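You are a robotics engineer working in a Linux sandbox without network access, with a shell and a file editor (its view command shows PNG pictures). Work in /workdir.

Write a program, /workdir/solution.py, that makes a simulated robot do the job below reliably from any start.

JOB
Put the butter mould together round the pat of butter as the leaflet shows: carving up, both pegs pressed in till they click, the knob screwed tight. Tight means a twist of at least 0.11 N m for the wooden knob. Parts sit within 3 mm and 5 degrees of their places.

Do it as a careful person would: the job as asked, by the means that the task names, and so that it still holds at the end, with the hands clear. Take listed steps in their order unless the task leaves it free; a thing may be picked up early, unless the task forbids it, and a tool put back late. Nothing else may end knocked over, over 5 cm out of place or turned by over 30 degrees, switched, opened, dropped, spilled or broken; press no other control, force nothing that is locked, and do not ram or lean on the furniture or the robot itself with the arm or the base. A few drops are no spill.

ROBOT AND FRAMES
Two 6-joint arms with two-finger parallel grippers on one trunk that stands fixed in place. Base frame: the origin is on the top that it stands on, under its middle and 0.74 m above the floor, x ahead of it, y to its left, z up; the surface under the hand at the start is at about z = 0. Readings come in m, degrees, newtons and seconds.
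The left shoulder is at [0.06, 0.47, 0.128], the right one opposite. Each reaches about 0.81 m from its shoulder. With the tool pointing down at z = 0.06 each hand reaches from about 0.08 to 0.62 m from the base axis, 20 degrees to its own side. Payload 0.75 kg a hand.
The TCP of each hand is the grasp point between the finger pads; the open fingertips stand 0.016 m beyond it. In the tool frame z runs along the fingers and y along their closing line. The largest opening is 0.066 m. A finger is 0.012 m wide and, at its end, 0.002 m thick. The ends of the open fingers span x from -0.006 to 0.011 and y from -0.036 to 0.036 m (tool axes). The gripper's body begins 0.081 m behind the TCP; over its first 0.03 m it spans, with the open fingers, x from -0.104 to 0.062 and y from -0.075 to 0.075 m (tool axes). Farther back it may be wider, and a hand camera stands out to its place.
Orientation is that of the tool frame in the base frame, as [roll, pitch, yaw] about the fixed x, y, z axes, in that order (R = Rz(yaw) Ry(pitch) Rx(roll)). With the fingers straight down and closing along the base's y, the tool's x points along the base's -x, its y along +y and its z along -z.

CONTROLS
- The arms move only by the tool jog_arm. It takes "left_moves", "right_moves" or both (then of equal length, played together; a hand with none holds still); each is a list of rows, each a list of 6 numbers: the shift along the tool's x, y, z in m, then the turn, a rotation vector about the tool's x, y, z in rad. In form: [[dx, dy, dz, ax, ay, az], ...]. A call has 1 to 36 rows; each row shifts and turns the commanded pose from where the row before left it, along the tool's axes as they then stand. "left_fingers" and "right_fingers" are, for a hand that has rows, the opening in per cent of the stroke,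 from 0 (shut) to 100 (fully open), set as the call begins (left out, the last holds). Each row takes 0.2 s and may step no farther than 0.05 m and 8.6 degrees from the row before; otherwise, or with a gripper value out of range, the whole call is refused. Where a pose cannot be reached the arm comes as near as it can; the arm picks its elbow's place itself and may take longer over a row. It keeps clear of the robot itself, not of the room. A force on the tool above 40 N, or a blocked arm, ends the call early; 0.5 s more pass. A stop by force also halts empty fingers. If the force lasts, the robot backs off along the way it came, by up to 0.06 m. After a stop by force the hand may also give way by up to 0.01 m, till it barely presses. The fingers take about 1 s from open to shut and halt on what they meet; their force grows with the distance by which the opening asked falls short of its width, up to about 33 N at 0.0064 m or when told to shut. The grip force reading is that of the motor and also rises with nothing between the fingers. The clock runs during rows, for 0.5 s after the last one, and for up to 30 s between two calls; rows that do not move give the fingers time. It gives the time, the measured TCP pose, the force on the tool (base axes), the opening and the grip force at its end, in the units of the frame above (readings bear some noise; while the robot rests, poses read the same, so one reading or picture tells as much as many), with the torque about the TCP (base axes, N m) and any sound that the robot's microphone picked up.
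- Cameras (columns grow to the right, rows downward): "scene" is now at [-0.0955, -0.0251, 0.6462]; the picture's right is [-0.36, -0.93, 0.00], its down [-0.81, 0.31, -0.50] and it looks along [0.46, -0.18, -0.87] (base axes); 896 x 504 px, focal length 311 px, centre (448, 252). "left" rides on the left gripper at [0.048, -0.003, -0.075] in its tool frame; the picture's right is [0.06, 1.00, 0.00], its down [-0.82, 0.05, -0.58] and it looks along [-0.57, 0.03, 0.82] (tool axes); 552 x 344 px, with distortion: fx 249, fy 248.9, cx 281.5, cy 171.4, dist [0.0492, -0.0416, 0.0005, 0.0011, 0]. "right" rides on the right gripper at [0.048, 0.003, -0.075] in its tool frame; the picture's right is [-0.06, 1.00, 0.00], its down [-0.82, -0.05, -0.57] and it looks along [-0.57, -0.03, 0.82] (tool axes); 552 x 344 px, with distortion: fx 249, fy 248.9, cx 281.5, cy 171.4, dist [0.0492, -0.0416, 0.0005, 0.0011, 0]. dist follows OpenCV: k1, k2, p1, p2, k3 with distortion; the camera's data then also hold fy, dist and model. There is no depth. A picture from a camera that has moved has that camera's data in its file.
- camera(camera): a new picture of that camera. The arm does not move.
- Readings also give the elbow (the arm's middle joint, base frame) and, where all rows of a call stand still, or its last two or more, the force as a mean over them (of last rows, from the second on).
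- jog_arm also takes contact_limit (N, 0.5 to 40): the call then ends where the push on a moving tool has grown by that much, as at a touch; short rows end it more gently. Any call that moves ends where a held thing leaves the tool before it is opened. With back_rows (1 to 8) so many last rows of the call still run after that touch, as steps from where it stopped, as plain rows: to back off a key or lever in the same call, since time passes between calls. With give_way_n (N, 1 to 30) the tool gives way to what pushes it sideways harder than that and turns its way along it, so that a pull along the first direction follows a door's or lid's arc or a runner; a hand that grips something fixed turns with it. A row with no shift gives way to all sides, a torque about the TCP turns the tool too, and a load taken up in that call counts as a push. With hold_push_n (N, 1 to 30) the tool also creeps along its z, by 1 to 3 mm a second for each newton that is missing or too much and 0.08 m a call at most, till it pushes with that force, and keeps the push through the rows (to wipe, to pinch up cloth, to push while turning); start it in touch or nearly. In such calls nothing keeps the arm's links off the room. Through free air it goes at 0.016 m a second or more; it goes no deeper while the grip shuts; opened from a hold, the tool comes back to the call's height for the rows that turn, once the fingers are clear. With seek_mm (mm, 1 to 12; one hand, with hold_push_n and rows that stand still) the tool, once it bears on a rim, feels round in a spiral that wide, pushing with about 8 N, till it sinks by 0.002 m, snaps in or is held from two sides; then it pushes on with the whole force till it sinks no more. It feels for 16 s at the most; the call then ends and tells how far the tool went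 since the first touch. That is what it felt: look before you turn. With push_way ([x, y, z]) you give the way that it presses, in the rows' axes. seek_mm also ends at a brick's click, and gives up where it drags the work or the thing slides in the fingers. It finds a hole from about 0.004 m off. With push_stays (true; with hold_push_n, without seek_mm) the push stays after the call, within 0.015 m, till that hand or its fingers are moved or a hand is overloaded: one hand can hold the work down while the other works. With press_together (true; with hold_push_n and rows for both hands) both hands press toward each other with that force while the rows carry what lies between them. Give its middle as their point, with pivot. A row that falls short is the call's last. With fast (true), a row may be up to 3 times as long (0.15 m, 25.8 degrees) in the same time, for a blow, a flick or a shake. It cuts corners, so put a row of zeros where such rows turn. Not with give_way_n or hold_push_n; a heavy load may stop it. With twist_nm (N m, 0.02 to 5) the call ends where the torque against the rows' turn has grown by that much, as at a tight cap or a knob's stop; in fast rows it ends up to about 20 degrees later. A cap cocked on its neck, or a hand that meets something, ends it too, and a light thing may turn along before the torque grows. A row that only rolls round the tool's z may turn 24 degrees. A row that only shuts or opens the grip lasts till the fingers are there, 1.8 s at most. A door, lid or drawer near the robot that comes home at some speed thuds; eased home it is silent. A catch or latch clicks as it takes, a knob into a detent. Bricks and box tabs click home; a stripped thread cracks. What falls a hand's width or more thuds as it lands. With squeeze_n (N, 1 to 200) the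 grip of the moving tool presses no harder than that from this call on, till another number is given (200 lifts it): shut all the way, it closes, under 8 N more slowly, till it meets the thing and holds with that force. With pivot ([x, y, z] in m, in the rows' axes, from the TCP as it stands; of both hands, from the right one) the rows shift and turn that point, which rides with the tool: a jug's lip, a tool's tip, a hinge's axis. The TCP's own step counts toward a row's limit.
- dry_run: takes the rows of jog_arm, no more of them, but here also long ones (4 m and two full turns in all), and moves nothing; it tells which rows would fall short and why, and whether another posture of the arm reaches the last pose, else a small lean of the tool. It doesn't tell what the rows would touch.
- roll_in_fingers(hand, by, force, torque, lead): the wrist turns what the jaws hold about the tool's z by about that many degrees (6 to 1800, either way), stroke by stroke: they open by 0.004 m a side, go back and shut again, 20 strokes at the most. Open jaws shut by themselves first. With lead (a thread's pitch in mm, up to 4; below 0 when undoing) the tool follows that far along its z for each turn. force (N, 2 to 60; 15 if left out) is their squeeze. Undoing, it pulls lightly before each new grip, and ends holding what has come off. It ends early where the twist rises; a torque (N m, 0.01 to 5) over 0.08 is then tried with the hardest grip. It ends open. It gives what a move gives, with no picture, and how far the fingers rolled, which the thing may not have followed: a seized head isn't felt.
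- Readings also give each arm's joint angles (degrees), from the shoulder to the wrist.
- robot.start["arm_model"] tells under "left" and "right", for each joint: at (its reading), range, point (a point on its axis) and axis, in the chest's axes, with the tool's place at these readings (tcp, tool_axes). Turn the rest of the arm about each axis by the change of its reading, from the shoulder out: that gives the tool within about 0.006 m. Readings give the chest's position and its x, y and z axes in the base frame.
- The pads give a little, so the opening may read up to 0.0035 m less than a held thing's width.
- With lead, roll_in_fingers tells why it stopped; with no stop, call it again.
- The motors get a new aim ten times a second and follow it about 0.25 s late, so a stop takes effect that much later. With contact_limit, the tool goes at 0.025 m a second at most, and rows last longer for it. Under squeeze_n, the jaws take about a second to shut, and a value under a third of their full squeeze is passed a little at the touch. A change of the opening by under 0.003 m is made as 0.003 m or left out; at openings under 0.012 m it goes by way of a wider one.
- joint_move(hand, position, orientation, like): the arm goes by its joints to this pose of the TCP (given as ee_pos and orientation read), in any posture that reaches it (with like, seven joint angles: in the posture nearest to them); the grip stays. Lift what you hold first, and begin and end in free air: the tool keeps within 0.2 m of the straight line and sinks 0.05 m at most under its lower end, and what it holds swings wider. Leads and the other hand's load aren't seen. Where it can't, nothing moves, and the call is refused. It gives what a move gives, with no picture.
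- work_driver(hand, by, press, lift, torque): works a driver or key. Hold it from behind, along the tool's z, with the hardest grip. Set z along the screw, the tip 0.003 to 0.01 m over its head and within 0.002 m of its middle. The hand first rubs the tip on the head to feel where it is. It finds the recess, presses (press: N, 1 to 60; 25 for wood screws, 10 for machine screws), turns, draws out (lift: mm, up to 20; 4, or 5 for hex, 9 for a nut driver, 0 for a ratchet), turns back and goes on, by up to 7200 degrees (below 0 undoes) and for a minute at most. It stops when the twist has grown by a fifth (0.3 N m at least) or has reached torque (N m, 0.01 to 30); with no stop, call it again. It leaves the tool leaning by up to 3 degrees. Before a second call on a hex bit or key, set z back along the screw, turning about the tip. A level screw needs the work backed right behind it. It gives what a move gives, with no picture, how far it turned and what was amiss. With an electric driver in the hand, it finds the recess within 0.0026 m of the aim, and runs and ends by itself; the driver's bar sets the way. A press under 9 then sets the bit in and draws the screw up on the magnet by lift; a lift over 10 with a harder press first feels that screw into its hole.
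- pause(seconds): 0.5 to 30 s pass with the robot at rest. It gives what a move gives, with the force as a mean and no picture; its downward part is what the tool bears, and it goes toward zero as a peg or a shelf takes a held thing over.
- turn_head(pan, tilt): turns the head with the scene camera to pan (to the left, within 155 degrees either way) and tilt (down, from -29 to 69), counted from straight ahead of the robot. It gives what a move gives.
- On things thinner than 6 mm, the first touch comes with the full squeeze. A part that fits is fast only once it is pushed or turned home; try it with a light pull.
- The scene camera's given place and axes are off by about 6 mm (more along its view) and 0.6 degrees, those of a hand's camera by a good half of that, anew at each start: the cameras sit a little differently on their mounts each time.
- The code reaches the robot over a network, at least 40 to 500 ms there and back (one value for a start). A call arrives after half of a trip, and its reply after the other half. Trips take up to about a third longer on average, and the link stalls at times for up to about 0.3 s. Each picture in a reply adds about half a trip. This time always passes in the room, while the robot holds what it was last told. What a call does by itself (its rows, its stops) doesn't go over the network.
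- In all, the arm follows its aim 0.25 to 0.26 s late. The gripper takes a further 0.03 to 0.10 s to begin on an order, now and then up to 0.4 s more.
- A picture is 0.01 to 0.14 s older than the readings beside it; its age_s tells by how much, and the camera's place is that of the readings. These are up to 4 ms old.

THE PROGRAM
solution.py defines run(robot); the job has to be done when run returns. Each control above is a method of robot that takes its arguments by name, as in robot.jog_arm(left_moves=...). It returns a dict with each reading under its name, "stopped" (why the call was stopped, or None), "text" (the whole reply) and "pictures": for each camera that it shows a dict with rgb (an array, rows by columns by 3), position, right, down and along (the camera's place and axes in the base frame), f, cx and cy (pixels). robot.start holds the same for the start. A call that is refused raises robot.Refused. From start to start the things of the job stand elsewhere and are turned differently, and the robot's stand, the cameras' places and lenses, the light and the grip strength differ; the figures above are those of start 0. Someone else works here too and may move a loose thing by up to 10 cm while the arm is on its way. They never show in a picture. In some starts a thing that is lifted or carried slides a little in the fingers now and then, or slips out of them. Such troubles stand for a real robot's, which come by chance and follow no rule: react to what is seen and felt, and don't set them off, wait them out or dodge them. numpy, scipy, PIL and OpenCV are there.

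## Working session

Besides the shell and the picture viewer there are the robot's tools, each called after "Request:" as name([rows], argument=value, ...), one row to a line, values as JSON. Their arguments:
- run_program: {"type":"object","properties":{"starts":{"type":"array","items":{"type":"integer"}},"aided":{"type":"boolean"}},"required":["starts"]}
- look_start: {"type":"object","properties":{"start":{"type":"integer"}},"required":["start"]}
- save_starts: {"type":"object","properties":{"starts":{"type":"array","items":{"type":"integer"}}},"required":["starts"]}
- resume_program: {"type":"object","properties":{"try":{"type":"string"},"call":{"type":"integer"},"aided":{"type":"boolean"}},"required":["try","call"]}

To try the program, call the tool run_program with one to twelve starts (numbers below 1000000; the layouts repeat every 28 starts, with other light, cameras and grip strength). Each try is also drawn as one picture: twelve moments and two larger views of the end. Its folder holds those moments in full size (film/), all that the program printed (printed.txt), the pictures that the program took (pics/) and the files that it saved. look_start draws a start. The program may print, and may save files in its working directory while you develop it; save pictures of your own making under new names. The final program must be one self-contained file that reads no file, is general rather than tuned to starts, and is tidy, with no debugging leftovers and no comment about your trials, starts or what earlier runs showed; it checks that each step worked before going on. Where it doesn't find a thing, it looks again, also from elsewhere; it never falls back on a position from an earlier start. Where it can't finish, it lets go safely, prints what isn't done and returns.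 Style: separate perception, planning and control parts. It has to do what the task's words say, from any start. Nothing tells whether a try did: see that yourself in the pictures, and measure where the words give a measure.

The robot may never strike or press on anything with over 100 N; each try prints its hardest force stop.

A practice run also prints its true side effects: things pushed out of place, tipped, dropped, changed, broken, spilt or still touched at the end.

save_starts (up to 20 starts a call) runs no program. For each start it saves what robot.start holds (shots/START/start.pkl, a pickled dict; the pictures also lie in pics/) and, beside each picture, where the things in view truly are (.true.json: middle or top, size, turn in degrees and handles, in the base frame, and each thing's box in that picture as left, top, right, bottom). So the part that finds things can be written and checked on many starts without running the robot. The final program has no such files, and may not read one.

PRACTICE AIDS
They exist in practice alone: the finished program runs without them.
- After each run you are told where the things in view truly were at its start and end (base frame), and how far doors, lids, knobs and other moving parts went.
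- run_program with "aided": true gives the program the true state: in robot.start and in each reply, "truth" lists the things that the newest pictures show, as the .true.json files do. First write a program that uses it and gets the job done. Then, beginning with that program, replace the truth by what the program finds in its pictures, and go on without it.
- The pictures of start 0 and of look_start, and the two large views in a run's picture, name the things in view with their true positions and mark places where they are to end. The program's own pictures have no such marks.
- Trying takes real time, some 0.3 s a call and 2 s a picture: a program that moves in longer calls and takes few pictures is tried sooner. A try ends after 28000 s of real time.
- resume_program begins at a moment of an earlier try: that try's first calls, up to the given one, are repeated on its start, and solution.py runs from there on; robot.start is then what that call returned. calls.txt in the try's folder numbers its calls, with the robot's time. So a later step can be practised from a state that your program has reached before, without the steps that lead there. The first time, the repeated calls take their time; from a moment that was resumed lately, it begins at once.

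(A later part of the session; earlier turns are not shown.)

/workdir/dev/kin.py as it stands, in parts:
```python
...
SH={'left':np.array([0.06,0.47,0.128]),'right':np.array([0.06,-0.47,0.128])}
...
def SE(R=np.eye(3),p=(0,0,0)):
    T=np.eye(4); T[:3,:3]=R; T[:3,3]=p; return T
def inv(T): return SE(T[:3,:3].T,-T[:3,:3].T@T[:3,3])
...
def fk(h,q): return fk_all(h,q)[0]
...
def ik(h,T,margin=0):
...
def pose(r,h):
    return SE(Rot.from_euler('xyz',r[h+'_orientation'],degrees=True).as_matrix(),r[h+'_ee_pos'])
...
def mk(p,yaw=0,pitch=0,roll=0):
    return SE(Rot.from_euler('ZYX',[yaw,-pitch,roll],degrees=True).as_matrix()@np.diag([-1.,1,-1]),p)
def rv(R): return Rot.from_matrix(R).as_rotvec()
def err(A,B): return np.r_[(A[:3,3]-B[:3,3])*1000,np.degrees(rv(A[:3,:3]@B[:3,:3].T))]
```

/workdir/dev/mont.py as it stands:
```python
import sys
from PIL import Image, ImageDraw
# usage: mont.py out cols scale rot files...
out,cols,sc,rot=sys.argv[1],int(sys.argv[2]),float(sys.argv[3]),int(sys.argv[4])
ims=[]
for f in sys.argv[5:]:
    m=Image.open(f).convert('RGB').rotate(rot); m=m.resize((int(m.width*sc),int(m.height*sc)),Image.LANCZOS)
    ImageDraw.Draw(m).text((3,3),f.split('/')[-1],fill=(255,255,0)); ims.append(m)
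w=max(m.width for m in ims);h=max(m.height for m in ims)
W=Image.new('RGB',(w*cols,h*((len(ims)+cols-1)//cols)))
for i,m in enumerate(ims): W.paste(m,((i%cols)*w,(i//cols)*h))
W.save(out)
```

```bash
cd /workdir; cat > dev/bot.py <<'EOF'
import pickle
from kin import *
LOG=[]
def rows_from(Ts):
    out=[]
    for A,B in zip(Ts[:-1],Ts[1:]):
        D=inv(A)@B; out.append([float(x) for x in np.r_[D[:3,3],rv(D[:3,:3])]])
    return out
def interp(A,B,s):
    return SE(A[:3,:3]@Rot.from_rotvec(rv(A[:3,:3].T@B[:3,:3])*s).as_matrix(),A[:3,3]*(1-s)+B[:3,3]*s)
def line(A,B,step=0.035,ang=7.5):
    e=err(A,B); n=int(max(1,np.ceil(np.linalg.norm(e[:3])/1000/step),np.ceil(np.linalg.norm(e[3:])/ang)))
    return [interp(A,B,i/n) for i in range(1,n+1)]
def jline(h,A,B,step=0.035,ang=7.5):
    qa,qb=ik(h,A),ik(h,B)
    for n in range(1,200):
        Ts=[A]
        for i in range(1,n+1):
            T=fk(h,qa+(qb-qa)*i/n); T[2,3]=max(T[2,3],A[2,3]+(B[2,3]-A[2,3])*i/n); Ts.append(T)
        es=np.array([err(a,b) for a,b in zip(Ts[:-1],Ts[1:])])
        if np.linalg.norm(es[:,:3],axis=1).max()<step*1000 and np.linalg.norm(es[:,3:],axis=1).max()<ang: return Ts[1:]
class Bot:
    def __init__(s,robot):
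        s.r=robot; s.last=robot.start; s.cmd={h:pose(s.last,h) for h in SH}
    def call(s,name,tag='',**k):
        r=getattr(s.r,name)(**k)
        LOG.append((name,tag,k,r,dict(s.cmd)))
        if 'left_ee_pos' in r: s.last=r
        return r
    def path(s,h,Ts,tag='',quiet=False,**k):
        rows=rows_from([s.cmd[h]]+Ts); s.cmd[h]=Ts[-1]
        for i in range(0,len(rows),36):
            r=s.call('jog_arm',tag,**{h+'_moves':rows[i:i+36]},**k)
        if not quiet: print(tag,h,'err',err(pose(r,h),Ts[-1]).round(1),np.degrees(ik(h,pose(r,h))-ik(h,Ts[-1])).round(2),r['stopped'],r[h+'_wrist_force'],r['clock'])
        return r
    def go(s,h,T,tag='',**k): return s.path(h,line(s.cmd[h],T)+[T],tag,**k)
    def via(s,h,T,z,tag='',**k):
        A=s.cmd[h].copy(); B=T.copy(); Ts=[]
        A[2,3]=max(A[2,3],z); B[2,3]=max(B[2,3],z)
        while ik(h,A) is None: A[2,3]-=0.005
        while ik(h,B) is None: B[2,3]-=0.005
        return s.path(h,line(s.cmd[h],A)+jline(h,A,B)+line(B,T)+[T],tag,**k)
    def cam(s,h,tag=''): return s.call('camera',tag,camera=h)['pictures'][h]
    def save(s): pickle.dump((s.r.start,LOG),open('log.pkl','wb'))
def view(p,yaw,pitch,d,v=-0.25):
    # tool pose whose camera sees p at distance d, at normalised row v
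    T=mk([0,0,0],yaw,pitch); c=np.array([0.048,0,-0.075]); dirn=np.array([-0.57,0,0.82])+v*np.array([-0.82,0,-0.57]); dirn/=np.linalg.norm(dirn)
    T[:3,3]=np.array(p)-T[:3,:3]@(c+d*dirn); return T
EOF
cat > solution.py <<'EOF'
import sys; sys.path.insert(0,'/workdir/dev')
from bot import *
def run(robot):
    b=Bot(robot)
    try:
        b.go('left',mk([0.3,0.35,0.22]))
        def look(h,tag,p,d,lst,v=-0.25,zmin=0.1):
            for yaw,pitch in lst:
                T=view(p,yaw,pitch,d,v)
                if ik(h,T,0.05) is None or T[2,3]<zmin: print('skip',tag,yaw,pitch,T[:3,3]); continue
                b.via(h,T,0.17,tag); b.cam(h,tag)
        look('right','base',[0.315,-0.06,0.032],0.2,[(0,-15),(0,10),(90,10),(180,0),(-90,0)],zmin=0.09)
        look('right','basec',[0.315,-0.06,0.03],0.14,[(0,-15),(0,10),(90,10)],zmin=0.05)
        look('right','basec',[0.315,-0.115,0.03],0.13,[(0,-10),(90,-10)],zmin=0.05)
        look('right','side',[0.455,-0.295,0.07],0.19,[(0,-15),(0,15),(90,10),(-90,0),(180,-10)],zmin=0.115)
        look('right','sidec',[0.423,-0.23,0.085],0.13,[(0,-15),(0,10),(-90,0)],zmin=0.112)
        look('right','sidec',[0.487,-0.36,0.085],0.13,[(0,-15),(0,10),(90,0)],zmin=0.112)
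        look('right','end',[0.295,-0.245,0.06],0.15,[(0,-15),(0,10),(90,10),(-90,0)],zmin=0.1)
        look('right','peg',[0.465,-0.06,0.08],0.16,[(0,0),(20,15),(60,25)],zmin=0.13)
        look('right','yoke',[0.272,-0.431,0.04],0.13,[(0,-15),(0,10),(80,10),(180,0)],zmin=0.07)
        b.via('right',mk([0.3,-0.35,0.22]),0.2)
        look('left','block',[0.235,0.264,0.024],0.13,[(0,-15),(0,10),(-90,10)],zmin=0.045)
        look('left','knob',[0.401,0.306,0.03],0.125,[(0,-15),(0,15),(-90,25)],zmin=0.04)
        look('left','plate',[0.48,0.14,0.025],0.135,[(0,-15),(-90,0),(-90,25)],zmin=0.045)
        look('left','butter',[0.385,0.116,0.05],0.15,[(0,-15),(-90,10)],zmin=0.08)
        look('left','base',[0.315,-0.06,0.032],0.2,[(-90,10),(-50,20)],zmin=0.09)
        b.via('left',mk([0.3,0.35,0.22]),0.2)
        b.cam('scene')
    finally:
        b.save()
EOF
```

```text
(no output)
```

Request:
run_program(starts=[0], aided=true)

```text
start 0: the program ran to its end; ended at 204 s after 94 calls; force stops 0; side effects: none; picture: runs/005_start0/film.png
truly, at the start (base frame, m): butter mould base middle [0.315, -0.06, 0.022], turned -90.0 degrees; carved print block middle [0.235, 0.264, 0.018], turned 169.0 degrees; butter pat middle [0.385, 0.116, 0.034], turned 1.0 degrees; grooved side board middle [0.423, -0.295, 0.052], turned -90.0 degrees; grooved side board middle [0.487, -0.295, 0.052], turned -90.0 degrees; end board middle [0.295, -0.221, 0.043], turned -90.0 degrees; end board middle [0.295, -0.269, 0.043], turned -90.0 degrees; clamp yoke middle [0.19, -0.256, 0.023], turned 128.0 degrees; clamp yoke middle [0.272, -0.431, 0.029], turned 172.0 degrees; press plate middle [0.48, 0.14, 0.022], turned -90.0 degrees; locking peg middle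 [0.465, -0.032, 0.06], turned -90.0 degrees; locking peg middle [0.465, -0.088, 0.06], turned -90.0 degrees; wooden knob middle [0.401, 0.306, 0.028], turned -9.0 degrees; work board middle [0.38, -0.06, 0.024], turned -90.0 degrees; butter mould leaflet middle [0.645, 0.21, 0.133], turned -90.0 degrees
truly, at the end (base frame, m): butter mould base middle [0.315, -0.06, 0.022], turned -90.0 degrees; carved print block middle [0.235, 0.264, 0.018], turned 169.0 degrees; butter pat middle [0.385, 0.116, 0.034], turned 1.0 degrees; grooved side board middle [0.423, -0.295, 0.052], turned -90.0 degrees; grooved side board middle [0.487, -0.295, 0.052], turned -90.0 degrees; end board middle [0.295, -0.221, 0.043], turned -90.0 degrees; end board middle [0.295, -0.269, 0.043], turned -90.0 degrees; clamp yoke middle [0.19, -0.256, 0.023], turned 128.0 degrees; clamp yoke middle [0.272, -0.431, 0.029], turned 172.0 degrees; press plate middle [0.48, 0.14, 0.022], turned -90.0 degrees; locking peg middle [0.465, -0.032, 0.06], turned -90.0 degrees; locking peg middle [0.465, -0.088, 0.06], turned -90.0 degrees; wooden knob middle [0.401, 0.306, 0.028], turned -9.0 degrees; work board middle [0.38, -0.06, 0.024], turned -90.0 degrees; butter mould leaflet middle [0.645, 0.21, 0.133], turned -90.0 degrees
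ht err [ 1.   0.3  3.7  0.6 -0.4 -0.1] [-0.17 -0.52 -0.15  0.16 -0.03 -0.13] None [1.3, 0.0, 3.7] 117.4
skip peg 0 0 [ 0.4563 -0.06    0.1546]
peg right err [ 1.  -0.1  4.9  0.6 -0.1 -0.5] [-0.15 -0.26 -0.44  0.21  0.24  0.29] None [1.2, 0.8, 4.4] 122.0
peg right err [ 0.7  0.5 -2.7 -0.3  0.4 -0. ] [-0.03  0.52 -0.4   0.02  0.31  0.03] None [4.8, 4.9, 2.1] 124.7
yoke right err [ 0.4  2.1  1.8  0.9 -0.7 -0.3] [-0.17 -0.64  0.15  0.82 -0.32 -0.29] None [0.6, -0.3, 4.2] 128.9
yoke right err [-0.3  1.7  0.9  0.9 -0.6 -0.2] [-0.21 -0.67  0.32  0.88 -0.45 -0.36] None [0.1, 0.9, 4.5] 132.0
yoke right err [ 1.   0.9  0.8  0.7 -0.7 -0.4] [-0.39 -0.41  0.25  0.86 -0.48 -0.5 ] None [-0.2, -1.0, 3.9] 136.4
yoke right err [ 0.   1.1  1.7  0.7 -0.6 -0.3] [-0.25 -0.68  0.17  0.66 -0.21 -0.27] None [1.1, 0.4, 3.4] 141.5
 right err [-2.8 -1.4 -1.6  0.3 -0.1 -0.3] [-0.17 -0.73  0.95  0.22 -0.45  0.12] None [-4.6, -2.3, -3.3] 148.6
block left err [ 2.4 -0.7  4.9 -0.5 -0.6  0.1] [ 0.19 -0.66 -0.41  0.06  0.3  -0.02] None [0.0, -0.8, 4.3] 151.1
block left err [ 1.  -2.5  3.3 -0.7 -0.3 -0.1] [-0.01 -0.38 -0.34 -0.17 -0.05  0.2 ] None [-0.3, -0.8, 4.8] 154.1
block left err [ 0.8 -1.6  4.4 -0.7 -0.6  0.1] [-0.07 -0.79 -0.16 -0.1   0.02 -0.13] None [0.7, -0.5, 4.4] 159.0
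knob left err [ 0.9 -2.1  4.8 -0.8 -0.5  0.2] [ 0.05 -0.57 -0.18 -0.56  0.    0.07] None [1.0, -1.2, 4.0] 163.8
knob left err [ 1.4 -1.4  3.9 -0.9 -0.3  0.3] [ 0.23 -0.43 -0.26 -0.81 -0.06  0.39] None [0.3, -0.4, 4.3] 167.1
knob left err [ 1.3 -1.7  3.9 -0.7 -0.5 -0.3] [ 0.09 -0.3  -0.23 -0.71  0.24  0.8 ] None [0.2, 1.1, 3.1] 172.0
plate left err [ 1.3 -1.3  2.3 -0.3  0.3  0.2] [ 0.11  3.28 -6.91 -0.68  3.64 -0.78] None [-4.6, 3.5, 0.2] 176.8
plate left err [ 1.5 -0.4 -2.5 -0.3  0.5  0.3] [ 0.27  0.63 -0.65 -0.55  0.23  0.05] None [8.4, -5.2, 1.3] 181.2
plate left err [ 0.7 -1.3  5.6 -0.3 -0.4 -0.1] [-0.05 -0.37 -0.42 -0.03  0.35 -0.06] None [1.7, -1.4, 3.8] 184.3
butter left err [ 0.2 -0.6  5.1 -0.3 -0.2  0.2] [ 0.01 -0.29 -0.51 -0.12  0.42 -0.24] None [1.3, -1.7, 3.4] 189.2
butter left err [ 1.9  0.3  5.7 -0.6 -0.3  0.1] [ 0.29 -0.45 -0.37 -0.28  0.24  0.29] None [0.6, -0.6, 3.7] 193.7
base left err [-0.5 -0.8  5.2 -0.4 -0.3 -0.2] [-0.1  -0.32 -0.38  0.04  0.22  0.13] None [0.8, 0.0, 3.7] 196.3
base left err [ 0.6  0.2  0.3  0.3 -0.  -0.4] [ 0.08  0.12 -0.29 -0.09  0.36  0.62] None [1.4, -5.4, 2.1] 199.2
 left err [ 2.9 -1.3 -1.5 -0.4  0.  -0.4] [ 0.29  0.5  -0.16 -0.36 -0.51  0.71] None [6.3, -3.0, 1.1] 203.6
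```

```bash
cd /workdir; cat runs/005_start0/printed.txt | head -30 | cut -c1-200; P=runs/005_start0/pics; ls $P/*.png | wc -l; F=($(ls $P/*.png | tail -n +4)); python3 dev/mont.py pics/a.png 3 1.15 180 ${F[@]:0:9};  python3 dev/mont.py pics/b.png 3 1.15 180 ${F[@]:9:9}; python3 dev/mont.py pics/c.png 3 1.15 180 ${F[@]:18:12}; python3 dev/mont.py pics/d.png 3 1.15 180 ${F[@]:30:12}
```

```text
 left err [ 0.2 -0.7 -1.7 -0.2  0.4  0.1] [ 0.15  0.28  0.07 -0.36 -0.09  0.07] None [6.5, -4.1, 3.2] 2.2
base right err [ 2.1 -0.6  4.4 -0.1 -0.8 -0.2] [ 0.02 -0.19 -0.65 -0.65  0.38  0.29] None [1.2, 0.8, 4.1] 4.5
base right err [ 0.7  0.9 -2.4 -0.5 -0.1  0.1] [ 0.08  0.57 -0.39 -0.29  0.23 -0.01] None [3.8, 8.5, 0.7] 6.7
base right err [ 0.3  0.2  1.  -0.3 -0.5 -0.3] [ 0.27 -0.04 -0.17 -0.7   0.07  0.74] None [2.7, 3.7, 2.9] 10.8
base right err [ 1.5  0.1  5.   0.3 -0.5 -0.4] [-0.04 -0.28 -0.49 -0.25  0.24  0.38] None [1.0, 0.5, 2.9] 14.8
base right err [ 2.8  0.6  1.8  0.1 -0.3 -0.2] [-0.16  0.25 -0.76 -0.21  0.27  0.05] None [2.7, 4.1, 3.8] 24.4
basec right err [ 0.5  1.7  4.4  0.1 -0.6 -0.1] [ 0.22 -0.19 -0.61 -0.36  0.27  0.48] None [-1.6, -0.7, 2.4] 28.9
basec right err [ 1.3  1.1  3.5  0.3 -0.4 -0.1] [ 0.02 -0.18 -0.37 -0.25  0.14  0.22] None [-0.3, 1.8, 4.2] 31.9
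basec right err [ 1.2  0.9  4.6  0.1 -0.4 -0.2] [ 0.07 -0.24 -0.55 -0.37  0.44  0.42] None [-0.3, 0.5, 2.6] 36.8
basec right err [ 0.9  1.5  6.4 -0.  -0.7  0. ] [ 0.26 -0.4  -0.72 -0.54  0.61  0.52] None [0.5, 1.9, 3.7] 41.6
basec right err [ 1.4  1.3  5.1  0.2 -0.3 -0.1] [-0.01 -0.17 -0.76 -0.11  0.62  0.12] None [1.2, 1.0, 5.3] 46.5
side right err [-1.4 -0.9  1.3  0.1  0.2  0.2] [-0.09 -0.24  0.17  0.1   0.25 -0.25] None [-11.0, -4.2, -3.6] 50.9
side right err [-0.1  0.3 -2.5  0.2  0.7 -0.1] [-0.22  0.42 -0.12  0.6   0.18 -0.25] None [8.1, 4.8, 0.6] 53.4
side right err [-3.3 -0.3  1.   0.4  0.1 -0.1] [-0.12 -0.65  0.76  0.43 -0.09 -0.12] None [-6.3, -0.6, -1.2] 57.4
side right err [-1.8 -2.   1.   0.3  0.3  0. ] [-0.31 -0.42  0.42  0.4   0.14 -0.35] None [-8.1, -4.1, -2.9] 63.9
side right err [-0.5  1.3 -6.8  0.1  1.  -0.5] [-0.03  0.79  0.12  0.48 -0.03  0.39] None [10.5, 5.5, 0.9] 73.5
sidec right err [ 1.5 -0.8  3.5  0.4 -0.6 -0.5] [-0.23 -0.49  0.03  0.1  -0.28  0.23] None [1.4, 0.4, 3.8] 80.2
sidec right err [-0.1  0.3  2.7  0.5 -0.1 -0.2] [-0.11 -0.34 -0.06  0.35  0.02  0.01] None [2.1, 0.8, 3.3] 82.9
sidec right err [-0.3  0.3  3.2  0.5 -0.4  0.2] [-0.04 -0.55  0.19  0.21 -0.24 -0.28] None [1.2, 0.4, 3.9] 87.3
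sidec right err [ 0.2  0.4  1.5  0.6 -0.1 -0.5] [-0.21 -0.17 -0.02  0.59 -0.04  0.18] None [1.9, -0.7, 2.9] 91.8
sidec right err [-0.9 -0.2  2.1  0.8  0.2 -0.3] [-0.37 -0.29 -0.04  0.92  0.29 -0.38] None [0.9, 0.1, 3.5] 94.5
sidec right err [-0.1  0.8  2.1  0.5 -0.2 -0.3] [-0.09 -0.28  0.01  0.44 -0.05  0.12] None [0.9, 0.3, 3.9] 98.9
end right err [ 1.4 -0.3  3.7  0.2 -0.5 -0.6] [-0.15 -0.45 -0.25 -0.07  0.12  0.45] None [0.4, -0.5, 3.4] 103.4
end right err [ 0.2 -0.4  2.6  0.8 -0.2 -0.3] [-0.3  -0.66  0.17  0.37 -0.27 -0.14] None [0.4, 0.7, 2.9] 106.0
end right err [ 0.9 -0.2  3.2  0.3 -0.6 -0.2] [-0.04 -0.54 -0.06 -0.14 -0.08  0.21] None [-0.2, 0.5, 4.1] 110.5
end right err [ 1.   0.3  3.7  0.6 -0.4 -0.1] [-0.17 -0.52 -0.15  0.16 -0.03 -0.13] None [1.3, 0.0, 3.7] 117.4
skip peg 0 0 [ 0.4563 -0.06    0.1546]
peg right err [ 1.  -0.1  4.9  0.6 -0.1 -0.5] [-0.15 -0.26 -0.44  0.21  0.24  0.29] None [1.2, 0.8, 4.4] 122.0
peg right err [ 0.7  0.5 -2.7 -0.3  0.4 -0. ] [-0.03  0.52 -0.4   0.02  0.31  0.03] None [4.8, 4.9, 2.1] 124.7
yoke right err [ 0.4  2.1  1.8  0.9 -0.7 -0.3] [-0.17 -0.64  0.15  0.82 -0.32 -0.29] None [0.6, -0.3, 4.2] 128.9
48
```

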